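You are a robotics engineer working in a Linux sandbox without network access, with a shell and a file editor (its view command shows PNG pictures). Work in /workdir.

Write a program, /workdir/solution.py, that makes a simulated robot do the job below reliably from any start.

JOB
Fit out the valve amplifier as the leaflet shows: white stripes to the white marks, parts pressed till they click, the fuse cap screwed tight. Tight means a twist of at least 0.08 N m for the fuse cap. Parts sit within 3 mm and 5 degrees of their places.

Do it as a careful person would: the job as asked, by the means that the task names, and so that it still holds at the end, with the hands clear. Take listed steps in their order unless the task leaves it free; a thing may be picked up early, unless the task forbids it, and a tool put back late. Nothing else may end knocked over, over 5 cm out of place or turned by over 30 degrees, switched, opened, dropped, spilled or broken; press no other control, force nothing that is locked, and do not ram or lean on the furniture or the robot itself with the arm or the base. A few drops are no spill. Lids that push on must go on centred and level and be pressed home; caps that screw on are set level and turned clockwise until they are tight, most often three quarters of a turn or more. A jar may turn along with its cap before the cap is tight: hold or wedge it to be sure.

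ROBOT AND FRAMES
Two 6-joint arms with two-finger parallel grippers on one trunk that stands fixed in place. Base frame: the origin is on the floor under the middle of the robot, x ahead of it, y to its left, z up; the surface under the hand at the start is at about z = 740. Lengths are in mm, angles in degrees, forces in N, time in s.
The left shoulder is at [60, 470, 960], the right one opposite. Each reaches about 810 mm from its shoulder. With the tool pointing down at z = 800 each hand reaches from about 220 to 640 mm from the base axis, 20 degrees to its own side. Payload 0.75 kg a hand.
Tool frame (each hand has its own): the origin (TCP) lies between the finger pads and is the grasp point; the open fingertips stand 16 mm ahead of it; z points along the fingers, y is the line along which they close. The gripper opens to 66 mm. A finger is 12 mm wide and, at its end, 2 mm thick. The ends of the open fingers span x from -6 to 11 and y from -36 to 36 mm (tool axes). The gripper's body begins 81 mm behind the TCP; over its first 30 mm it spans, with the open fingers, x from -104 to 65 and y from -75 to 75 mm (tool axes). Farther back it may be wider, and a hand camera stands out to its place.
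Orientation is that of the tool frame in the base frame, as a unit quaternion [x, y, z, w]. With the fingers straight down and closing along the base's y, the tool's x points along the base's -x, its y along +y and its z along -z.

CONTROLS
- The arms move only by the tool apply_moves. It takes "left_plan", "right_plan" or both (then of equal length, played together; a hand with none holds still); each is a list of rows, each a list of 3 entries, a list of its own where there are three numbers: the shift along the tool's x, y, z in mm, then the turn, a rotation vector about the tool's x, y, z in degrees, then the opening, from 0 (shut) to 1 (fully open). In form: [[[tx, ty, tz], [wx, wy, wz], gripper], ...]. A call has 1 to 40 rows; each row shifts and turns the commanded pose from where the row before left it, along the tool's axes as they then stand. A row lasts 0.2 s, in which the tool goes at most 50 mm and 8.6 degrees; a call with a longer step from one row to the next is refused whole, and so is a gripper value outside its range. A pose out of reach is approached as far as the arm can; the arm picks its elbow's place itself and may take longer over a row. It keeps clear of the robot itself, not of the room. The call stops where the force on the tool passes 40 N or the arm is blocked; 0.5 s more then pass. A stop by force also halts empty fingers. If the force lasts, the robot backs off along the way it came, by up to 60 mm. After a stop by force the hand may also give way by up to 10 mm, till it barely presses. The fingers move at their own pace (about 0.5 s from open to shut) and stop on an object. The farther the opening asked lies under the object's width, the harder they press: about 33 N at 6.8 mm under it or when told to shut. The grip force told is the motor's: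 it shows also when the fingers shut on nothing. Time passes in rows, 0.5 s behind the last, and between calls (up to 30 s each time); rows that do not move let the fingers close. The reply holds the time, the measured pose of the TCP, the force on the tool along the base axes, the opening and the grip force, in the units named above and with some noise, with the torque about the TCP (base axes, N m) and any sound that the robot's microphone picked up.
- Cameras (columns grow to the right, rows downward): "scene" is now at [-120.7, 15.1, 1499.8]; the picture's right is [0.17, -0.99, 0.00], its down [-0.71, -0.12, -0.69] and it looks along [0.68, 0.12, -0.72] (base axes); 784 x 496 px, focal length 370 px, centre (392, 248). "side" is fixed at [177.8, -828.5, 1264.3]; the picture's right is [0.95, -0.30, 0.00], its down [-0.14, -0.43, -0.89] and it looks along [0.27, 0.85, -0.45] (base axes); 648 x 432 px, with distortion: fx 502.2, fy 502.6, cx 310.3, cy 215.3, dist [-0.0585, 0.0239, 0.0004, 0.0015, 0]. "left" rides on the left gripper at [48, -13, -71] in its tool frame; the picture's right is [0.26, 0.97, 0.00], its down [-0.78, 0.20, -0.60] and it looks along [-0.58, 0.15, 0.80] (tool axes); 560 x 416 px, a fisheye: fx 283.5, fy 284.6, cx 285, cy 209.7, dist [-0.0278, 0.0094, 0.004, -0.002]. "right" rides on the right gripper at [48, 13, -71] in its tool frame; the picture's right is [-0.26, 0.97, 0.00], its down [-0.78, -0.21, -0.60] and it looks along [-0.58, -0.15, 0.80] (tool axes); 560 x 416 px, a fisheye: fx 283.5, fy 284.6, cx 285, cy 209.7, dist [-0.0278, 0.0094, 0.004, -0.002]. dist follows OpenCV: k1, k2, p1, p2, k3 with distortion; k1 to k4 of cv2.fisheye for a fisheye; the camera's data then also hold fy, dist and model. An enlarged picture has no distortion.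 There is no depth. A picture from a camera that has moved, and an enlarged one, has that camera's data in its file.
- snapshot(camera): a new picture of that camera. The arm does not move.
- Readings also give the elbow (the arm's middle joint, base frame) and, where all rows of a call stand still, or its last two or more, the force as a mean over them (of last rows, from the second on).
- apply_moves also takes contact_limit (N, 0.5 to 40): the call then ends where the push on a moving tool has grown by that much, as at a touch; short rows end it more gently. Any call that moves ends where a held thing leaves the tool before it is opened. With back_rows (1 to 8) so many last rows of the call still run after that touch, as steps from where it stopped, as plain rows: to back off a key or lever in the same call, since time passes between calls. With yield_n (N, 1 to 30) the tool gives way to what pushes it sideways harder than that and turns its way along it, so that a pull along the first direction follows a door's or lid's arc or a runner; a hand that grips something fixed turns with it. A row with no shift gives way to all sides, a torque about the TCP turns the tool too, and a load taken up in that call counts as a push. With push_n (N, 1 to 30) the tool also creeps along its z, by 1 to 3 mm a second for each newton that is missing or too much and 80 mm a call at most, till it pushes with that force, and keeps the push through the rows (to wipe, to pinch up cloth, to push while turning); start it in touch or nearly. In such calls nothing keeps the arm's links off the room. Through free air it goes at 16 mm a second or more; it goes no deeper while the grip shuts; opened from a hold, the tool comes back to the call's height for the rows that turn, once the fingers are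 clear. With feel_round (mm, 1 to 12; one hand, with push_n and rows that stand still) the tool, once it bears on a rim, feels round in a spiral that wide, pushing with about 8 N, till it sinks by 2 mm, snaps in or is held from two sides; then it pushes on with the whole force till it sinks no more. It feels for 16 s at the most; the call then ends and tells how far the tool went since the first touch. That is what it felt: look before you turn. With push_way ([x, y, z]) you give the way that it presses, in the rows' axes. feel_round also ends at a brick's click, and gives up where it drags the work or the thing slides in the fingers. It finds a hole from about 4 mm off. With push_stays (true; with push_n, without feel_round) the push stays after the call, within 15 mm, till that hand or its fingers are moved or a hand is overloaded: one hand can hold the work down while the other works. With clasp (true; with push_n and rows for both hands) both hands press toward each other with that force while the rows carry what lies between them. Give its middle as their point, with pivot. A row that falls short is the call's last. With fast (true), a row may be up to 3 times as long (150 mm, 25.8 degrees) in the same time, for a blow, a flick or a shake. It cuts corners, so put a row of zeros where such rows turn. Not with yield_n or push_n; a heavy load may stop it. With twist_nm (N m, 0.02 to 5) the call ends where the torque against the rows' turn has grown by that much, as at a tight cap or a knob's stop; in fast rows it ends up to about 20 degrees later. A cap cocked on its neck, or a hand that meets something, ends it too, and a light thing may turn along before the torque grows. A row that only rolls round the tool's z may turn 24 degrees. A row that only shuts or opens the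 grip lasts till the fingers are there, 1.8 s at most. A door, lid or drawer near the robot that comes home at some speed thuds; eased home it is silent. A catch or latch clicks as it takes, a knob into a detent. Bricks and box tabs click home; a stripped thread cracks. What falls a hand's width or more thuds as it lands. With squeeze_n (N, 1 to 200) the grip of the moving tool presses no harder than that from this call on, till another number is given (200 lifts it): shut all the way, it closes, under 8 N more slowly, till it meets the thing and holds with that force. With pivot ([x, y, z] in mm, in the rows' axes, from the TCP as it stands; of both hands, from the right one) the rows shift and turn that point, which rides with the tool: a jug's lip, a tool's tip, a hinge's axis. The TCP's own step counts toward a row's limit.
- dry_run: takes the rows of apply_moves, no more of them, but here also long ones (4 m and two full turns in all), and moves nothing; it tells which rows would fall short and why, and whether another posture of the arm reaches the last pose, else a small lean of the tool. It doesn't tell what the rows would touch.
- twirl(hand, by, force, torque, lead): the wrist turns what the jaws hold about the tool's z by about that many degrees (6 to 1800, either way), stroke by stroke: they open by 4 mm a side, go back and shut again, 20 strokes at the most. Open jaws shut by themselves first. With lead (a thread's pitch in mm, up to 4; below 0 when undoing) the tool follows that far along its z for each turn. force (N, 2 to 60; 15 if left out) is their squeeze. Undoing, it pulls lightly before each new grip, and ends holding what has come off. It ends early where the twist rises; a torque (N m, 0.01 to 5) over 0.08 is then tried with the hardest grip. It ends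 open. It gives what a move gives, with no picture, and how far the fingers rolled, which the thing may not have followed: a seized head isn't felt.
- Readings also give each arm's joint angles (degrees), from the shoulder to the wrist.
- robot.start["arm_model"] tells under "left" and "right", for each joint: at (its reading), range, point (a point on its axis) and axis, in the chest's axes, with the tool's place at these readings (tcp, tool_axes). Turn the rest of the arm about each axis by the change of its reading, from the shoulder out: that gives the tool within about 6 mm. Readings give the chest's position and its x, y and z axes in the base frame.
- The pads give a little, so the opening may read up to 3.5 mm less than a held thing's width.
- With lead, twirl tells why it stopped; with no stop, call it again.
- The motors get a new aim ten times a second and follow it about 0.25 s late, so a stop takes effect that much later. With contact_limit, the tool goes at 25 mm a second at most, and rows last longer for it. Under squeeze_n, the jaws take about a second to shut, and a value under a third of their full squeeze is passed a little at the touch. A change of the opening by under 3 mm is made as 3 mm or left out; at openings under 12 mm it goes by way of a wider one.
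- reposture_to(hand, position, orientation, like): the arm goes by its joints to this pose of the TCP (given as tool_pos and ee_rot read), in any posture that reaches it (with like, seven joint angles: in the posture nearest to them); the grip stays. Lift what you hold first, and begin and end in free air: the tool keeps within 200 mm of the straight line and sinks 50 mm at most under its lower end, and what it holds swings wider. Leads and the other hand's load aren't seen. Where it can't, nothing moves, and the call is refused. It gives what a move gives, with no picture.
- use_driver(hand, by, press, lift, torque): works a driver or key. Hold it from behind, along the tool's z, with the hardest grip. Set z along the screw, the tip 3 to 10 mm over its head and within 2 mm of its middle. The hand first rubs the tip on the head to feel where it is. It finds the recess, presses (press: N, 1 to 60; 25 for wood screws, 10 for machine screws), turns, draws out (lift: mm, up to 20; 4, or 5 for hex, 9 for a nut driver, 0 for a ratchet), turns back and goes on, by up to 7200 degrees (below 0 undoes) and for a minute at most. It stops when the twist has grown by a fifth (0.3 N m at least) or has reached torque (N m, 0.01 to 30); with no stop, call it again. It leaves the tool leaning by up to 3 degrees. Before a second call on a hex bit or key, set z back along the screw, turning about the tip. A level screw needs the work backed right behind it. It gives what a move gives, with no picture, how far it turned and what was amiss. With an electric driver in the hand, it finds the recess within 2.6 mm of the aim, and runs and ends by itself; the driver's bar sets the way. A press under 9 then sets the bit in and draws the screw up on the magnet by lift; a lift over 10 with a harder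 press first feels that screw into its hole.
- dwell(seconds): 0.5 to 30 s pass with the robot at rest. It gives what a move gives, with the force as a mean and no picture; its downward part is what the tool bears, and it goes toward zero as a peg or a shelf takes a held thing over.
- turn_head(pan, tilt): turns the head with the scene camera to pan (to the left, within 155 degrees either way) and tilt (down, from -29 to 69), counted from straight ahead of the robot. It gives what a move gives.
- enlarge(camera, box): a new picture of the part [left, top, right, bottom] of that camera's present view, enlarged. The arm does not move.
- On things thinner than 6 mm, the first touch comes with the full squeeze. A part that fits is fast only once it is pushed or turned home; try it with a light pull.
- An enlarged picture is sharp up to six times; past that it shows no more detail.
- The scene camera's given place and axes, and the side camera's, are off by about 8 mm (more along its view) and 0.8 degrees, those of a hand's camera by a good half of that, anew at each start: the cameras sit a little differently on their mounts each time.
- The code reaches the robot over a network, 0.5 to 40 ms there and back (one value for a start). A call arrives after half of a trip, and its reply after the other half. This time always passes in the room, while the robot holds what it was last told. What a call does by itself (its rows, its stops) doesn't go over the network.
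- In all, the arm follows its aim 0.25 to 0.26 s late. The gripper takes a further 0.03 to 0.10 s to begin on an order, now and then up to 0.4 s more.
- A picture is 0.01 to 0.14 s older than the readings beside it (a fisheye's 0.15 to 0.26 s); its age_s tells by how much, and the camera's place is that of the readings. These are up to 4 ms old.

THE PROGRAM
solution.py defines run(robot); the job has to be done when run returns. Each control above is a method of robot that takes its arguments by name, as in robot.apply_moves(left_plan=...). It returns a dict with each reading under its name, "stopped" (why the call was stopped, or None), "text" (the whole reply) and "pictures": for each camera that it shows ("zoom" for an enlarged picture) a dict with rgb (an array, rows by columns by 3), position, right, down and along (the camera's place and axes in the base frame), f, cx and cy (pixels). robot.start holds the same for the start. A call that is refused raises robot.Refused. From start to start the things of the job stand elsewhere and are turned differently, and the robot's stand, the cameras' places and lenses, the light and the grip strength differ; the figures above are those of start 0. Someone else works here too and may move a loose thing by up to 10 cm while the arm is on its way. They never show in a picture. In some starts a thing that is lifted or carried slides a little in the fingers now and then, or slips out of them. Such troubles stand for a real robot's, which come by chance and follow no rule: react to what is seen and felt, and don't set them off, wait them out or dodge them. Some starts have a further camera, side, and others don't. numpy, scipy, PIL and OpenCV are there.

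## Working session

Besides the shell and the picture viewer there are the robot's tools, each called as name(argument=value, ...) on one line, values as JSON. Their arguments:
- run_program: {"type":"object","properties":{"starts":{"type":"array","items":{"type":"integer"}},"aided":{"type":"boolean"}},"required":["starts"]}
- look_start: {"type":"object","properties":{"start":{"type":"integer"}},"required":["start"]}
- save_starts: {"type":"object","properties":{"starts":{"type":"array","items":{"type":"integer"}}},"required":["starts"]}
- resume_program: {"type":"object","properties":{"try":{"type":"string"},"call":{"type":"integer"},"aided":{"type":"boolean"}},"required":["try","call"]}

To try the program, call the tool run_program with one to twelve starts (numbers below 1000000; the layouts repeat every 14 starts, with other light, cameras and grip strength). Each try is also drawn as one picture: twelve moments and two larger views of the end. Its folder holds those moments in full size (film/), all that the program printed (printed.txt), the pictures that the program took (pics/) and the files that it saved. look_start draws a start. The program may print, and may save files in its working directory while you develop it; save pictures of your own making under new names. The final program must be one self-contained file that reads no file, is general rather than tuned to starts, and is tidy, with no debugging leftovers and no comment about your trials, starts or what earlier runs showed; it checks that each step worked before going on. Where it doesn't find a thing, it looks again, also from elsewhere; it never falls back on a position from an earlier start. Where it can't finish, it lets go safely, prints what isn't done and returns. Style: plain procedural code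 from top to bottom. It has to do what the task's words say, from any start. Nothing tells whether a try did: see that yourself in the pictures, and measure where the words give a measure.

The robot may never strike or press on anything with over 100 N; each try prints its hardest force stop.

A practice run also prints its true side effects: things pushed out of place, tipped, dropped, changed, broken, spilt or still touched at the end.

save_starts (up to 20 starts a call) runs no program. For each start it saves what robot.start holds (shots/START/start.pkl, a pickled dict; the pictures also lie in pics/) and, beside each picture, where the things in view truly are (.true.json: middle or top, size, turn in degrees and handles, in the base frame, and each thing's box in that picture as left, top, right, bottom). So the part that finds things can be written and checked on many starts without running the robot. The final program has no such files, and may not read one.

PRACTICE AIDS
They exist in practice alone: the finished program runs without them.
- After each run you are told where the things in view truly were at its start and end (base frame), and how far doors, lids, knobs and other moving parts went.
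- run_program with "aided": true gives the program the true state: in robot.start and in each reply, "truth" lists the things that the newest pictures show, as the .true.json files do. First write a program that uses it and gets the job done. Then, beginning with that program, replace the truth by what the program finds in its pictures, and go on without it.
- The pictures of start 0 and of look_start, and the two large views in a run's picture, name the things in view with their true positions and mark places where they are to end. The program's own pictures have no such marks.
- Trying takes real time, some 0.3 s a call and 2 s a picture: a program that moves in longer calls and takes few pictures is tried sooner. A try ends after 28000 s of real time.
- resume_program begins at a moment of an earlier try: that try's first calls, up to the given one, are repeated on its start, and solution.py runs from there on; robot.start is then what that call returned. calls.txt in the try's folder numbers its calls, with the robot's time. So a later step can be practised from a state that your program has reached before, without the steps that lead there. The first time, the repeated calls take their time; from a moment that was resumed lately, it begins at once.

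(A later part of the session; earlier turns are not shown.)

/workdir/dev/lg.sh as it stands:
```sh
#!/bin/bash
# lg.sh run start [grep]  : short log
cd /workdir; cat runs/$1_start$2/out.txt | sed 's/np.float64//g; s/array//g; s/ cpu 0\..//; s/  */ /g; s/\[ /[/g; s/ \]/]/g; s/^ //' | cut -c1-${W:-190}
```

```bash
cd /workdir; W=200 sh dev/lg.sh 039 207 | grep -v "fit v" | grep -A12 "TROUBLE" | grep "look_cl\|pick_up\|close_on"; echo; W=170 sh dev/lg.sh 039 206 | grep -v "PRINT\|CHECKP\|stripe_turn" | awk '/JOB 11/{p=1} /JOB 12/{p=0} p' | cut -c1-150 | grep -v "survey\|check_ch\|chassis_fit" | head -70
```

```text
603.6 #337 look_closely v95 small valve lying 58/58l 43/24l moved [1. -0. -4.] 1
608.8 #340 close_on ['left', (20.8)] (True, 19.6)
610.8 #341 pick_up [] ('small valve', 'left', 'z7 t100 turn-87', 'cost 5.5', False, ([579.4, 345.2, 754.2]), 'q', ([11. , 54.1, 54.5, 6.4, 81. , 15.9])) cpu 2.1

1095.1 #624 ======== JOB 11 large valve
1095.1 #624 make_room [] 
1105.7 #627 look_closely v191 large valve lying 64/63l 24/20l moved [-7. -3. 3.] 4
1111.1 #631 close_on ['left', (30.0)] (True, 28.4)
1113.0 #632 pick_up [] ('large valve', 'left', 'z12 t120 turn-96', 'cost 1.4', False, ([702.3, 365.7, 768.7]), 'q', ([11.2, 60.2, 43.7, -9.3, 54.4, -1
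1113.0 #633 fit v192 left load_seen score 0.61 sup 64 moved [-0.7 0.1 0.8 0.8 -0.2 0.]
1113.0 #633 lies_as_it_did ['left'] (True, (0.61), 'z12 t120 turn-96')
1118.0 #635 fit v193 scene show score 0.61 sup 64 moved [-4.2 0.4 -0.2 0. 1.3 0.]
1118.0 #635 find_stripe ['left', 1] None
1118.0 #635 plan_handover ['left'] ('z62 t30 turn-90', 'cost 8.4', ([445.9, -24.7, 997.9])) cpu 11.5
1136.5 #637 fit v194 left load_seen score 0.63 sup 67 moved [-0.2 0. 0.1 0.1 0. -0.]
1136.5 #637 lies_as_it_did ['left'] (True, (0.63), 'z11 t120 turn8')
1140.0 #639 fit v195 right hand_over score 0.37 sup 29 moved [-0.7 10.2 -1.1 1.6 1.6 -0.]
1146.5 #644 close_on ['right', (42.0)] (True, 40.2)
1155.7 #649 fit v196 scene show score 0.57 sup 60 moved [3.6 -0.8 2.4 -4.2 -4. 0.]
1158.2 #651 fit v197 scene show score 0.54 sup 62 moved [-2.8 -3.4 1.6 -5.6 -1.2 -0.]
1158.2 #651 find_stripe ['right', 2] None
1165.1 #652 line_up ['right'] ('z63 t30 turn-89', 'q', ([60.9, 49.5, 47.2, -27.2, 69.4, -114.1]))
1165.1 #655 fit v199 right load_seen score 0.19 sup 14 moved [-4.6 -0.4 -0.3 -0.4 1.6 0.]
1165.1 #655 LOAD views 2 foot [-5.7 -1.1 28.4] lean [1.5 0.6] change [-4.6 -0.4 -0.3 -0.4 1.6 0.]
1165.1 #655 TROUBLE the large valve is not to be seen in the hand in ['persist', 'fit_part', 'fit_part', 'seat_part', 'seat_part', 'pass_rim']
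1172.2 #664 ======== JOB 11 large valve
1180.5 #666 fit v208 scene show score 0.51 sup 53 moved [3.2 0.1 2.5 -3.7 -4.4 -0.]
1183.0 #668 fit v209 scene show score 0.51 sup 58 moved [-5.1 1.4 0.1 -0.9 0.6 -0.]
1183.0 #668 find_stripe ['right', 2] None
1189.9 #669 line_up ['right'] ('z63 t30 turn-89', 'q', ([61. , 49.6, 47. , -27.3, 69.6, -114.3]))
1189.9 #672 fit v211 right load_seen score 0.22 sup 17 moved [-2.6 -3. -1.1 -1.9 -0.1 0.1]
1189.9 #672 LOAD views 2 foot [-3.6 -3.7 28.5] lean [-0.3 2.3] change [-2.6 -3. -1.1 -1.9 -0.1 0.1]
1189.9 #672 TROUBLE the large valve is not to be seen in the hand in ['persist', 'fit_part', 'fit_part', 'seat_part', 'seat_part', 'pass_rim']
1197.5 #681 ======== JOB 11 large valve
1205.7 #683 fit v220 scene show score 0.61 sup 65 moved [1.7 -3.5 1.2 -6.3 -3.6 -0.]
1208.2 #685 fit v221 scene show score 0.57 sup 65 moved [-2.6 -4.4 0.9 -6. -1.6 0.]
1208.2 #685 find_stripe ['right', 2] None
1214.9 #686 line_up ['right'] ('z63 t30 turn-89', 'q', ([61.1, 49.7, 46.8, -27.4, 69.4, -114.1]))
1214.9 #689 fit v223 right load_seen score 0.20 sup 16 moved [-4. -2.5 4.6 -1.8 4.1 0.1]
1214.9 #689 LOAD views 2 foot [-4.5 -1.6 34.1] lean [3.7 1.9] change [-4. -2.5 4.6 -1.8 4.1 0.1]
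1214.9 #689 TROUBLE the large valve is not to be seen in the hand in ['persist', 'fit_part', 'fit_part', 'seat_part', 'seat_part', 'pass_rim']
1227.5 #695 set_down ['right'] [515. -245.8 768.]
1231.4 #703 ======== JOB 11 large valve
1231.4 #703 make_room [] 
1243.7 #705 look_closely v232 large valve lying 62/54l 23/12l moved [-1. 1. -3.] 2
1249.2 #708 close_on ['right', (31.9)] (True, 31.9)
1250.9 #709 pick_up [] ('large valve', 'right', 'z36 t100 turn-90', 'cost 0.1', False, ([505.6, -242.6, 759.8]), 'q', ([29.3, 42.8, 77.5, -15.4, 65.6,
1250.9 #710 fit v233 right load_seen score 0.64 sup 81 moved [0.7 -0.3 -0.7 -0.4 -1.4 -0.]
1250.9 #710 lies_as_it_did ['right'] (True, (0.64), 'z37 t99 turn-90')
1255.2 #712 fit v234 scene show score 0.55 sup 64 moved [-3.3 1.1 2.2 0.5 0.6 0.]
1255.2 #712 find_stripe ['right', 1] None
1255.2 #712 plan_handover ['right'] ('z62 t-12 turn60', 'cost 1.9', ([408.2, 127.8, 1002.2])) cpu 5.0
1267.3 #714 fit v235 right load_seen score 0.67 sup 86 moved [-1.2 0.2 0.8 0.6 0.1 0.]
1267.3 #714 lies_as_it_did ['right'] (True, (0.67), 'z36 t99 turn-86')
1270.7 #716 fit v236 left hand_over score 0.53 sup 50 moved [-2. 1.2 0.6 -0. 0.6 -0.]
1274.8 #718 close_on ['left', (42.0)] (True, 40.8)
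1287.4 #723 fit v237 scene show score 0.73 sup 80 moved [1.6 3.4 0.9 -0.1 -0.1 -0.]
1290.0 #725 fit v238 scene show score 0.70 sup 78 moved [-1.1 3.4 0.7 0.1 -0. -0.]
1290.0 #725 find_stripe ['left', 2] None
1295.5 #726 line_up ['left'] ('z62 t-12 turn61', 'q', ([50.9, 43.5, 53.6, -5.2, 71.9, 24.3]))
1295.5 #729 fit v240 left load_seen score 0.58 sup 111 moved [-0.8 0. -0.9 -0.5 0. -0.]
1295.5 #729 LOAD views 2 foot [0.1 0.3 28.1] lean [0. 0.4] change [-0.8 0. -0.9 -0.5 0. -0.]
1302.9 #735 bear_down ['left', 10.5, 0] (([-1.5, 1.1, 7.6, 0.2, 0.5, 0.1]), 'F', ([3.2, -4.4, 1.3]), 'w', 40.8)
1302.9 #735 sinks_past ['left', 14] True
1302.9 #738 fit v243 left load_seen score 0.51 sup 89 moved [1.8 -1.3 -0.4 -1.3 -1.5 -0.]
1302.9 #738 LOAD views 2 foot [-0.1 0.1 7.7] lean [-0.8 1.] change [1.8 -1.3 -0.4 -1.3 -1.5 -0.]
1305.6 #739 bear_down ['left', -2] (([1.4, -0.7, 1.4, -0.2, -0.2, 0.1]), 'F', ([4.9, -5.9, 11.7]), 'w', 40.8)
1306.9 #740 bear_down ['left', (-3.6), 5] (([1.2, -0.8, 1.1, -0.3, -0.1, -0.]), 'F', ([6.6, -6.7, 15.6]), 'w', 40.8)
1308.2 #741 bear_down ['left', (-3.9), 10] (([0.4, -0.3, 1.3, -0.5, 0.1, 0.]), 'F', ([-2.8, 4.3, 18.2]), 'w', 40.8)
1308.2 #742 TEXT apply_moves None heard: snap
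1309.5 #742 bear_down ['left', (-3.7), 15] (([-0.2, 0.1, 0.1, -0.4, 0.3, 0.1]), 'F', ([7.5, -6.8, 26.3]), 'w', 40.8)
1310.5 #743 bear_down ['left', (-0.4), 5] (([-0.7, 0.2, 0.2, 0. , 0.4, 0.2]), 'F', ([-3.7, 5.9, 6.5]), 'w', 40.8)
1310.5 #743 press_home ['left'] heard: snap
```

```bash
cd /workdir; for s in 202 208; do W=200 sh dev/lg.sh 039 $s | grep -v "fit v\|PRINT\|CHECKP\|stripe_turn\|survey" | grep -B7 -A4 "TROUBLE" | cut -c1-190; echo; done;  W=200 sh dev/lg.sh 039 200 | grep -v "fit v\|PRINT\|CHECKP\|stripe_turn\|survey" | grep -B5 -A8 "TROUBLE there is no free" | cut -c1-190
```

```text
833.5 #457 line_up ['right'] ('z56 t30 turn19', 'q', ([65.2, 53.6, 39.9, -23.2, 66.6, -128.]))
833.5 #460 LOAD views 2 foot [-4.6 3.3 31.6] lean [2.4 -5.2] change [-1.6 4.5 -1.2 5.6 2.2 0.]
841.0 #466 bear_down ['right', 10.5, 0] (([0.8, -0.1, 13.3, 0.1, 0.2, 0.1]), 'F', ([9.4, 19.7, 0.4]), 'w', 26.3)
842.1 #467 bear_down ['right', 10.5, 2] (([-1. , -0.2, 13.2, 0.3, 0.3, 0.1]), 'F', ([4.4, 9.9, 13.2]), 'w', 26.3)
843.2 #468 bear_down ['right', 10.5, 4] (([-0.8, 0.2, 13.4, -0.4, 0.7, -0.1]), 'F', ([2.2, 4.8, 14.]), 'w', 26.3)
843.2 #468 sinks_past ['right', 14] False
845.0 #472 LOAD views 2 foot [-1.8 2.7 26.] lean [1.5 -3.2] change [-0.9 2.5 -1.1 3.3 1.2 0.]
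845.0 #472 TROUBLE a place is out of reach in ['seat_part', 'pass_rim', 'sinks_past', 'straight', 'line']
853.3 #475 check_chassis [] ((0.1), ([343.4, 55.9, 788. , -0. , -0. , -90.8]))
853.3 #481 ======== JOB 7 brown-based valve
873.0 #485 find_stripe ['right', 2] None
873.0 #485 TROUBLE the seat of the brown-based valve is out of reach in ['fit_part', 'fit_part', 'seat_part', 'seat_part', 'line_up']
887.1 #498 set_down ['right'] [339. -122.9 740.] cpu 9.9
887.1 #499 check_chassis [] ((0.0), ([343.4, 55.9, 788. , -0. , -0. , -90.8]))
887.1 #505 ======== JOB 7 brown-based valve
887.1 #505 make_room [] 

1259.4 #671 bear_down ['right', (-3.3), 15] (([0.1, 0.6, 0.8, -0.1, 0.3, -0.2]), 'F', ([1.8, 2.4, 22.8]), 'w', 40.6)
1260.3 #672 bear_down ['right', (0.3), 5] (([-0. , -0. , 0.3, -0.2, 0. , -0.2]), 'F', ([-3.1, -5. , 6.2]), 'w', 40.6)
1260.3 #672 press_home ['right'] heard: snap
1262.6 #674 ======== JOB 12 black knob
1262.6 #674 make_room [] 
1270.2 #676 look_closely v205 black knob standing 82/64s 82/64s 52/41s moved [-1. 0. 2.] 0
1275.9 #679 close_on ['right', (34.0)] (False, 0.0)
1278.3 #681 TROUBLE the grasp on the black knob missed in ['persist', 'fit_part', 'fit_part', 'take', 'pick_up']
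1283.6 #685 check_chassis [] ((0.1), ([343.9, 54.9, 788. , -0. , -0. , -90.5]))
1283.6 #691 ======== JOB 12 black knob
1283.6 #691 make_room [] 
1291.9 #693 look_closely v213 black knob standing 81/64s 81/64s 55/42s moved [-1. 0. 2.] 0

1331.7 #821 set_down ['right'] [315. -127.3 740.] cpu 1.1
1331.7 #821 make_room [] 
1342.4 #824 look_closely v230 grey knob standing 80/70s 80/70s 79/70s moved [-1. 3. 0.] 0
1348.4 #828 close_on ['left', (25.0)] (True, 23.5)
1350.1 #829 pick_up [] ('grey knob', 'left', 'z12 t-18 turn165', 'cost 2.6', True, ([314.1, -124.7, 740.4]), 'q', ([66.2, 63.5, 37.7, 2.7, 61.8, -9.7])) cpu 1.4
1350.1 #829 TROUBLE there is no free way for the arm in ['fit_part', 'seat_part', 'seat_part', 'line_up', 'travel']
1359.8 #833 check_chassis [] ((0.2), ([397.3, 29. , 788. , 0. , 0. , 176.1]))
1359.8 #839 ======== JOB 13 grey knob
1367.7 #840 line_up ['left'] ('z14 t-18 turn165', 'q', ([36.3, 45.4, 63.2, 18.8, 66.8, -79.2]))
1367.7 #843 twist 0.4
1367.7 #843 LOAD views 2 foot [1.6 1.7 29.4] lean [-0. -0.5] change [0.3 1. 0.4 0.5 -0.2 0.2]
1376.1 #849 bear_down ['left', 9.5, 0] (([0.2, -0.7, 8.5, -0. , 0. , 0.]), 'F', ([1.8, -0.8, 2.7]), 'w', 23.5)
1376.1 #849 sinks_past ['left', 13] True
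1376.1 #852 twist 0.1
```

```bash
cd /workdir; wc -l src/*.py; diff -r src /tmp/src_039 && echo same; ls dev; cat dev/build.sh; cat dev/tr.py
```

```text
   186 src/10_geo.py
    78 src/15_arm.py
   228 src/20_fit.py
    61 src/30_models.py
   137 src/32_parts.py
    33 src/35_hand.py
   150 src/40_move.py
   100 src/45_look.py
   304 src/50_find.py
   128 src/55_room.py
   271 src/60_plan.py
   151 src/65_start.py
   101 src/70_slide.py
   407 src/75_pick.py
   243 src/80_fit.py
    98 src/90_run.py
  2676 total
same
all.py
build.sh
drop.py
drop2.py
drop3.py
dv.py
e1.py
e2.py
e3.py
e4.py
e5.py
e6.py
e7.py
go.sh
kin.py
lg.sh
lib0.py
mock.py
mont.py
mv0.py
mv1.py
off.py
sub.py
sum.py
sv.py
tr.py
wrap.py
x0.py
x1.py
y1.py
y2.py
y3.py
z1.py
#!/bin/bash
cd /workdir; cat src/*.py dev/wrap.py "$@" > solution.py; python -m py_compile solution.py && wc -l solution.py
traced('check_chassis',lambda r:(round(r,1),d6(world.chassis)))
traced('choose_handles',lambda r,g:r and [(h,carry(o.hold,PAD).round(),int(acos(-o.hold[2,2])),round(float(o.cost),1)) for h,o in r.items()])
def hs(H): return 'z%.0f t%.0f turn%.0f'%(carry(H,PAD)[2],atan2(H[2,0],-H[2,2]),heading(H[:3,1]))
traced('pick_up',lambda o,*a:(o.part.kind.name,o.hand,hs(o.hold),'cost %.1f'%o.cost,o.fits,o.part.pose[:3,3],'q',joints(o.hand)))
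traced('close_on',lambda r,h,k,T,w:(r,arms[h].width))
traced('plan_handover',lambda o,*a:o and (hs(o.hold),'cost %.1f'%o.cost,o.pose[:3,3]))
traced('stripe_turn',lambda r,s,*a:(round(float(wrap(r[0])),1),int(r[1]),[(round(float(np.nanmax(np.r_[x,0])),2),int(wrap(TURNS[np.nan_to_num(x).argmax()]))) for x in s]))
traced('end_is_closed',lambda r,view,T:(r,np.ptp(np.percentile(np.log(sample(view.rgb,project(view,carry(T,np.vstack([ring_points(r,76,24) for r in (3,6,9,12,14)])))).mean(-1)+10),(5,95)))))
traced('bear_down',lambda r,h,seat,*a:(d6(inv(seat)@tool(h)@arms[h].load.pose),'F',force(h),'w',arms[h].width))
traced('line_up',lambda r,h,job:(hs(inv(arms[h].load.pose)),'q',joints(h)))
traced('set_down',lambda r,*a,**k:world.loose[-1].pose[:3,3]); traced('drag',lambda r,g:(d6(world.chassis),[arms[h].width for h in HANDS]))
traced('press_home',lambda r,*a:state.heard); traced('press_on_top'); traced('find_stripe',lambda r,*a:r); traced('seat_error',lambda r,*a:r); traced('search'); traced('make_room'); traced('roll_aside',lambda r,p,w:w)
traced('tighten',lambda r,j:state.reading['right_wrist_torque']+state.reading['left_wrist_torque'])
_fit_part,_seat_part,_tighten,_play=fit_part,seat_part,tighten,play
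def fit_part(job):
    log('======== JOB',JOBS.index(job),job.kind.name); checkpoint('job %d'%JOBS.index(job)); DEV.job=job
    return _fit_part(job)
def seat_part(hand,job):
    checkpoint('taken'); r=_seat_part(hand,job); true_offset(job.kind,job.pose,'END'); return r
def tighten(job):
    checkpoint('tighten'); r=_tighten(job); true_offset(job.kind,job.pose,'TIGHT'); return r
def play(plans,*a,**k):
    r=_play(plans,*a,**k)
    if 'twist_nm' in k: log('  stroke',r,[(arms[h].width,joints(h)[5].round(),state.reading[h+'_wrist_torque']) for h in plans])
    return r
_load_seen,_views_of_load,_sinks_past=load_seen,views_of_load,sinks_past
def views_of_load(hand,job):
    c,v=_views_of_load(hand,job); DEV.seat=c@job.pose; return c,v
def load_seen(hand,views):
    p=_load_seen(hand,views)
    r=p; p=r[0]
    if sys._getframe(1).f_code.co_name=='pass_rim':
        m=inv(DEV.seat)@tool(hand)@p; log('  twist %.1f'%heading(m[:3,0])) if arms[hand].load.kind in KNOBS else 0; log('  LOAD views',len(views),'foot',m[:3,3],'lean',np.degrees(m[:2,2]),'change',d6(inv(arms[hand].load.pose)@p))
    return r
traced('sinks_past',lambda r,*a:r); traced('lies_as_it_did',lambda r,h:(r,round(arms[h].load.score,2),hs(inv(arms[h].load.pose)))); traced('find_load',lambda r,h:hs(inv(arms[h].load.pose))); traced('look_down',lambda r,*a:bool(r))
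_look_closely,_matched=look_closely,matched
def matched(view,*a):
    r=_matched(view,*a)
    if hasattr(view,'id'): DEV.found.append(r)
    return r
def look_closely(hand,part):
    DEV.found=[]; T0=part.pose
    try: return _look_closely(hand,part)
    finally: log('look_closely v%d'%DEV.views,part.kind.name,part.stance,' '.join('%d/%d%s'%(100*b.edges,100*b.score,b.stance[0]) for b in sorted(DEV.found,key=lambda b:-b.score)[:3]),'moved',(middle_of(part.kind,part.pose)-middle_of(part.kind,T0)).round(),int(angle(T0[:3,2],part.pose[:3,2])))
_stripe_signs=stripe_signs
def stripe_signs(view,kind,T):
    dump(dict(T=T,kind=kind,covers=view.covers),'v/%03d_stripe.pkl'%view.id); return _stripe_signs(view,kind,T)
_run=run
@session
def run(robot): _run(robot)
def go_on(ck,last=99,tight=False):
    @session
    def run(robot):
        resume(robot,'/workdir/runs/'+ck)
        if tight: persist(tighten,JOBS[2])
        for job in JOBS[:last+1]:
            if job in world.fitted: continue
            persist(fit_part,job)
            if job.kind is CAP: persist(tighten,job)
        clear_hands()
    return run
_drag_play=play
def play(plans,*a,**k):
    f=sys._getframe(1)
    if f.f_code.co_name=='drag': log('  drag pulls',f.f_locals['pulls'][:,:2].ravel(),'F',force('left'),force('right'),[arms[h].width for h in HANDS],d6(world.chassis)[[0,1,5]])
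    return _drag_play(plans,*a,**k)
```

```bash
cd /workdir; cat src/10_geo.py src/15_arm.py src/40_move.py
```

```text
"""Fit out the valve amplifier with two arms, as its leaflet shows."""
import itertools

import cv2
import numpy as np
from scipy.linalg import expm
from scipy.ndimage import gaussian_filter1d, maximum_filter1d
from scipy.optimize import least_squares
from scipy.spatial import ConvexHull
from scipy.spatial.transform import Rotation

# ---------------------------------------------------------------------------------------------
# Poses (4 x 4 matrices; millimetres and degrees) and convex solids
# ---------------------------------------------------------------------------------------------
X, Y, Z = np.eye(3)
norm, inv = np.linalg.norm, np.linalg.inv


class Record:
    """A bundle of named values."""

    def __init__(self, **values):
        vars(self).update(values)


def unit(v):
    v = np.asarray(v, float)
    return v / np.maximum(norm(v, axis=-1, keepdims=True), 1e-9)


def wrap(a):
    return (a + 180) % 360 - 180


def sin(a):
    return np.sin(np.radians(a))


def cos(a):
    return np.cos(np.radians(a))


def atan2(y, x):
    return np.degrees(np.arctan2(y, x))


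def acos(value):
    return np.degrees(np.arccos(np.clip(value, -1, 1)))


def angle(a, b):
    return acos(unit(a) @ unit(b))


def shift(x=0., y=0., z=0.):
    return np.array([[1., 0, 0, x], [0, 1, 0, y], [0, 0, 1, z], [0, 0, 0, 1]])


def rx(a):
    c, s = cos(a), sin(a)
    return np.array([[1, 0, 0, 0], [0, c, -s, 0], [0, s, c, 0], [0, 0, 0, 1.]])


def ry(a):
    c, s = cos(a), sin(a)
    return np.array([[c, 0, s, 0], [0, 1, 0, 0], [-s, 0, c, 0], [0, 0, 0, 1.]])


def rz(a):
    c, s = cos(a), sin(a)
    return np.array([[c, -s, 0, 0], [s, c, 0, 0], [0, 0, 1, 0], [0, 0, 0, 1.]])


def frame(position, axes=np.eye(3)):
    T = np.eye(4)
    T[:3, :3], T[:3, 3] = axes, position
    return T


def along(position, z, x_hint):
    """The pose with this z axis whose x axis is nearest to the hint."""
    y = unit(np.cross(z, x_hint))
    return frame(position, np.column_stack([np.cross(y, unit(z)), y, unit(z)]))


def carry(T, points):
    """The points moved by T, or by each of an array of poses."""
    if T.ndim > 2:
        return points @ np.swapaxes(T[..., :3, :3], -1, -2) + T[..., None, :3, 3]
    return np.asarray(points, float) @ T[:3, :3].T + T[:3, 3]


def turn_of(T):
    return np.degrees(Rotation.from_matrix(T[:3, :3]).as_rotvec())


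def turned(rotation_vector, position=(0, 0, 0)):
    return frame(position, Rotation.from_rotvec(np.radians(rotation_vector)).as_matrix())


def heading(v):
    return atan2(v[1], v[0])


def between(A, B, share):
    T = A @ turned(turn_of(inv(A) @ B) * share)
    T[:3, 3] = A[:3, 3] + share * (B[:3, 3] - A[:3, 3])
    return T


def screw(twist):
    v, w = twist[:3], twist[3:]
    return expm(np.array([[0, -w[2], w[1], v[0]], [w[2], 0, -w[0], v[1]], [-w[1], w[0], 0, v[2]], [0, 0, 0, 0]]))


def freedom(T, slide, swing):
    """Twists (rows) that shift along and turn about the axes of T by so much each."""
    rows = [np.r_[T[:3, i] * s, 0, 0, 0] for i, s in enumerate(slide) if s]
    spins = [T[:3, i] * np.radians(s) for i, s in enumerate(swing) if s]
    return np.array(rows + [np.r_[np.cross(T[:3, 3], w), w] for w in spins]).reshape(-1, 6)


def ring_points(radius, z, count=16, centre=(0, 0)):
    a = np.arange(count) * 360 / count
    return np.column_stack([centre[0] + radius * cos(a), centre[1] + radius * sin(a), np.full(count, float(z))])


def hull(points):
    """A convex solid: its corners and its faces' planes (rows n, d with n . x + d <= 0 inside)."""
    points = np.asarray(points, float)
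    planes = np.unique(np.round(ConvexHull(points).equations, 5), axis=0)
    middle = (points.min(0) + points.max(0)) / 2
    return Record(points=points, planes=planes, middle=middle, reach=norm(points - middle, axis=1).max())


def block(xs, ys, zs):
    return hull(list(itertools.product(xs, ys, zs)))


def drum(radius, z0, z1, centre=(0, 0), top_radius=None):
    return hull(np.vstack([ring_points(radius, z0, 16, centre), ring_points(top_radius or radius, z1, 16, centre)]))


def placed(T, solids):
    back = inv(T)
    return [Record(points=carry(T, s.points), planes=s.planes @ back, middle=carry(T, s.middle), reach=s.reach)
            for s in solids]


def depth_outside(solid, points):
    return (points @ solid.planes[:, :3].T + solid.planes[:, 3]).max(-1)


def gap(points, solids):
    """No more than the distance from the solids to the nearest of the points (of each set of them)."""
    return np.min([depth_outside(solid, points).min(-1) for solid in solids], 0)


def skin(solid, step):
    """Points all over a solid's surface, about a step apart."""
    low, high = solid.points.min(0), solid.points.max(0)
    grid = np.array(list(itertools.product(*[np.linspace(a, b, int((b - a) / step) + 2) for a, b in zip(low, high)])))
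    depth = depth_outside(solid, grid)
    return np.vstack([solid.points, grid[(depth < 0.1) & (depth > -0.6 * step)]])


def hidden(points, eye, solids, grow=-0.4):
    """Which of the points the solids (grown by so much) hide from the eye."""
    covered = np.zeros(len(points), bool)
    if not len(points):
        return covered
    middle = points.mean(0)
    extent, way = norm(points - middle, axis=1).max(), eye - middle
    for solid in solids:
        nearest = middle + way * np.clip((solid.middle - middle) @ way / (way @ way), 0, 1)
        if norm(solid.middle - nearest) > solid.reach + extent + 1:
            continue
        at_point = points @ solid.planes[:, :3].T + solid.planes[:, 3] - grow
        at_eye = solid.planes[:, :3] @ eye + solid.planes[:, 3] - grow
        slope = at_eye - at_point
        cross = -at_point / np.where(np.abs(slope) < 1e-9, 1e-9, slope)
        enter = np.where(slope < 0, cross, 0).max(1)
        leave = np.where(slope >= 0, cross, 1).min(1)
        covered |= np.maximum(enter, 0) < np.minimum(leave, 1)
    return covered


# ---------------------------------------------------------------------------------------------
# The arms: waist, shoulder, elbow, forearm roll, wrist pitch, wrist roll
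# ---------------------------------------------------------------------------------------------
HANDS = ("left", "right")
OTHER = {"left": "right", "right": "left"}
SIDE = {"left": -1, "right": 1}
SHOULDER = {"left": np.array([60., 470, 960]), "right": np.array([60., -470, 960])}
UPPER_ARM, ELBOW_OFFSET, FOREARM, WRIST = 305.85, 11.23, 300., 199.7
LOWEST = np.array([-175., -104, 2, -175, 4, -175])
HIGHEST = np.array([175., 70, 178, 175, 126, 175])
STIFFNESS = np.array([0.75, 4.6, 4.0, 0.17, 0.65, 0.18])     # N m a degree
OPENING = 66.
DOWN = ry(180)
arms = {hand: Record(offsets=np.zeros(7)) for hand in HANDS}


def links(hand, q):
    """The frames of the six joints (each turns about its z, y, y, x, y, x) and of the tool."""
    s = SIDE[hand]
    waist = shift(*SHOULDER[hand]) @ rz(s * q[0])
    upper = waist @ ry(q[1] + ELBOW_OFFSET)
    fore = upper @ shift(z=UPPER_ARM) @ ry(q[2] - ELBOW_OFFSET - 90)
    rolled = fore @ shift(FOREARM) @ rx(s * q[3])
    pitched = rolled @ ry(q[4])
    last = pitched @ rx(s * q[5])
    return [waist, upper, fore, rolled, pitched, last, last @ shift(WRIST) @ ry(90)]


def forward(hand, q):
    return links(hand, q)[-1]


def posture(hand, T, slack=4.):
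    """The joint angles that reach T (or each of an array of poses); NaN where they would come
    within the slack (millimetres, degrees) of the arm's limits."""
    wrist = T[..., :3, 3] - WRIST * T[..., :3, 2] - SHOULDER[hand]
    far, waist = norm(wrist, axis=-1), atan2(wrist[..., 1], wrist[..., 0])
    bend = acos((far ** 2 - UPPER_ARM ** 2 - FOREARM ** 2) / (2 * UPPER_ARM * FOREARM))
    rise = 90 - acos(wrist[..., 2] / far) + atan2(FOREARM * sin(bend), UPPER_ARM + FOREARM * cos(bend))
    ahead = np.stack([cos(waist) * cos(bend - rise), sin(waist) * cos(bend - rise), -sin(bend - rise)], -1)
    left = np.stack([-sin(waist), cos(waist), 0 * waist], -1)
    M = np.stack([ahead, left, np.cross(ahead, left)], -2) @ T[..., :3, :3]
    q = np.stack([SIDE[hand] * waist, 90 - rise - ELBOW_OFFSET, bend + ELBOW_OFFSET,
                  SIDE[hand] * atan2(M[..., 1, 2], -M[..., 2, 2]), acos(M[..., 0, 2]),
                  SIDE[hand] * atan2(M[..., 0, 1], -M[..., 0, 0])], -1)
    motors, margins = q - arms[hand].offsets[:6], slack * np.array([1, 0.3, 1, 1, 1, 1])
    good = (far < UPPER_ARM + FOREARM - slack) & ((motors > LOWEST + margins) & (motors < HIGHEST - margins)).all(-1)
    return np.where(good[..., None], q, np.nan)


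def strain(q):
    """How awkward a posture is: 0 when easy, infinite when out of reach."""
    beyond = (np.maximum(q - [90, 60, 150, 100, 108, 150], 0) / [30, 10, 10, 40, 10, 15]
              + np.maximum([-90, -70, 46, -100, 30, -150] - q, 0) / [30, 10, 16, 40, 12, 15])
    return np.nan_to_num((beyond ** 2).sum(-1), nan=np.inf)


def jacobian(hand, q, point=(0, 0, 0)):
    """Rows, one a joint: how a point of the tool moves (metres a radian) and how the tool turns."""
    frames = links(hand, q)
    axes = np.array([F[:3, i] for F, i in zip(frames, (2, 1, 1, 0, 1, 0))])
    axes[[0, 3, 5]] *= SIDE[hand]
    levers = carry(frames[-1], point) - np.array([F[:3, 3] for F in frames[:6]])
    return np.hstack([np.cross(axes, levers) / 1000, axes])


def shoulder_load(hand, q):
    """The torque (N m) of the arm's weight about the shoulder."""
    frames = links(hand, q)
    return sum(weight * carry(inv(frames[0]), frames[i][:3, 3])[0] for i, weight in ((2, 7.9), (4, 7.5), (6, 3))) / 1000


def lead(hand, q, way):
    """How far the motors' aims have to be ahead for the joints to move in these ways (+1, -1)."""
    load = shoulder_load(hand, q)
    sag = jacobian(hand, q, (-17, 0, -100))[:, 2] * [0, 0, 1.25, 5, 2, 16] - [0, 0.16 * load, 0, 0, 0, 0]
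    return sag + way * np.array([0.13, 0.17 + 0.085 * load, 0.35, 0.16, 0.17, 0.13])


# ---------------------------------------------------------------------------------------------
# Moving. Joint angles and poses are true ones (readings plus the calibrated offsets); the
# motors' aims run ahead of them by what friction, sag and a wanted push take up.
# ---------------------------------------------------------------------------------------------
state, world = Record(), Record()


class Trouble(Exception):
    """A step did not work."""


def note(reply):
    """Keep what a reply tells about the arms."""
    state.reading = reply
    state.heard += "".join(line for line in reply["text"].splitlines() if line.startswith("heard"))
    for hand, arm in arms.items():
        q = np.delete(np.array(reply[hand + "_joint angles"], float), 2)
        miss = reply[hand + "_tool_pos"] - forward(hand, q)[:3, 3]
        slopes = np.radians(1000 * jacobian(hand, q)[:, :3])
        arm.motors = q + slopes @ np.linalg.solve(slopes.T @ slopes + 4 * np.eye(3), miss)
        arm.width = reply[hand + "_gripper_width"]
    return reply


def true_joints(hand, motors, offsets):
    load = shoulder_load(hand, motors)
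    return motors + offsets[:6] + [0, offsets[6] * (load - 6), 0, 0, 0, 0]


def joints(hand):
    return true_joints(hand, arms[hand].motors, arms[hand].offsets)


def tool(hand):
    return forward(hand, joints(hand))


def reset_aim(hand):
    """Set the motors' aim to where the arm stands."""
    arm = arms[hand]
    arm.aim, arm.way = forward(hand, arm.motors + lead(hand, arm.motors, 0)), np.zeros(6)
    try:
        note(state.robot.reposture_to(hand=hand, position=arm.aim[:3, 3].tolist(),
                                      orientation=Rotation.from_matrix(arm.aim[:3, :3]).as_quat().tolist(),
                                      like=np.insert(arm.motors, 2, 0).tolist()))
    except state.robot.Refused:
        arm.aim = forward(hand, arm.motors)


def rows_to(arm, aim):
    """Rows from the arm's present aim to a new one, rounded as the robot rounds them."""
    start, rows = arm.aim, []
    step = inv(start) @ aim
    count = int(max(norm(step[:3, 3]) / 49, norm(turn_of(step)) / 8.5)) + 1
    for i in range(count):
        step = inv(arm.aim) @ between(start, aim, (i + 1) / count)
        slide, turn = np.round(step[:3, 3], 1), np.round(turn_of(step), 2)
        arm.aim = arm.aim @ turned(turn, slide)
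        rows.append([slide.tolist(), turn.tolist(), arm.opening / OPENING])
    return rows


def rows_along(hand, path, pushes=None):
    """Rows that take the joints along the path; pushes (rows of N m) are for the motors to add."""
    arm, rows = arms[hand], []
    last = joints(hand)
    for i, q in enumerate(path):
        arm.way = np.where(np.abs(q - last) > 0.02, np.sign(q - last), arm.way)
        motors = 2 * q - true_joints(hand, q, arm.offsets)
        motors += lead(hand, motors, arm.way) + arm.trim[(arm.way > 0).astype(int), range(6)]
        if pushes is not None:
            motors += pushes[i] / STIFFNESS
        rows += rows_to(arm, forward(hand, np.clip(motors, LOWEST + [1, 1, 1, 1, -9, 1], HIGHEST - 0.5)))
        last = q
    return rows


def play(plans, rest=1, **options):
    """Send the hands' rows, with so many rows of rest behind them; tell whether they ended at a twist."""
    length = max(len(rows) for rows in plans.values()) + rest
    for hand, rows in plans.items():
        rows += [[[0, 0, 0], [0, 0, 0], arms[hand].opening / OPENING]] * (length - len(rows))
    for first in range(0, length, 40):
        reply = note(state.robot.apply_moves(**{hand + "_plan": rows[first:first + 40]
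                                                for hand, rows in plans.items()}, **options))
        for hand in plans:
            if reply["stopped"] or f"{hand} hand out of reach" in reply["text"]:
                reset_aim(hand)
        if reply["stopped"]:
            if "torque grew" in reply["stopped"]:
                return True
            raise Trouble(f"a move was stopped ({reply['stopped']})")
    return False


def follow(paths, rest=1):
    """Move through free air along the hands' paths, and learn from where the joints come to rest."""
    before = {hand: joints(hand) for hand in paths}
    play({hand: rows_along(hand, path) for hand, path in paths.items()}, rest)
    for hand, path in paths.items():
        arm, short = arms[hand], path[-1] - joints(hand)
        moved = np.abs(path[-1] - before[hand]) > 0.03
        if rest and np.abs(short).max() < 2.5:
            arm.trim *= 1 if np.abs(path[-1] - before[hand]).max() < 15 else 0.6
            arm.trim[(arm.way > 0).astype(int), range(6)] += 0.5 * short * moved
            arm.trim = np.clip(arm.trim, -0.8, 0.8)


def paced(hand, corners, speed=40., spin=7.5):
    """Joint angles, one a row, along straight pieces in joint space, easing off at the end."""
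    fine = np.vstack([np.linspace(a, b, int(np.abs(b - a).max() / 3) + 2)[:-1]
                      for a, b in zip(corners, corners[1:])] + [corners[-1]])
    poses = [forward(hand, q) for q in fine]
    steps = [inv(a) @ b for a, b in zip(poses, poses[1:])]
    rows = np.cumsum([0] + [max(norm(s[:3, 3]) / speed, norm(turn_of(s)) / spin, 1e-6) for s in steps])
    marks = np.linspace(0, rows[-1], int(rows[-1]) + 2)[1:]
    if rows[-1] > 2:
        marks = np.r_[0.4, np.linspace(0.4, rows[-1] - 0.3, int(rows[-1]) + 1)[1:], rows[-1]]
    return np.column_stack([np.interp(marks, rows, fine[:, j]) for j in range(6)])


def line(hand, A, B, step):
    """Joint angles along the straight way of the tool from A to B."""
    count = int(max(norm(B[:3, 3] - A[:3, 3]) / step, norm(turn_of(inv(A) @ B)) / 6)) + 1
    path = posture(hand, np.array([between(A, B, (i + 1) / count) for i in range(count)]), 0.5)
    if np.isnan(path).any() or np.abs(np.diff(path, axis=0)).max(initial=0) > 60:
        raise Trouble("a place is out of reach")
    return path


def straight(hand, T, step=12., rest=1):
    """Move the tool straight to T, by so many millimetres a row."""
    follow({hand: line(hand, tool(hand), T, step)}, rest)


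def settle_at(hand, T, point=(0, 0, 0), within=0.8, tries=5):
    """Correct the tool's pose till a point of it is that near its place (its height matters less)."""
    for _ in range(tries):
        now = tool(hand)
        if norm((carry(now, point) - carry(T, point)) * [1, 1, 0.5]) < within and norm(turn_of(inv(now) @ T)) < 1:
            break
        straight(hand, T)


def grip(hand, opening, squeeze=200):
    arms[hand].opening = float(np.clip(opening, 0, OPENING))
    play({hand: []}, 1, squeeze_n=squeeze)
    return arms[hand].width
```

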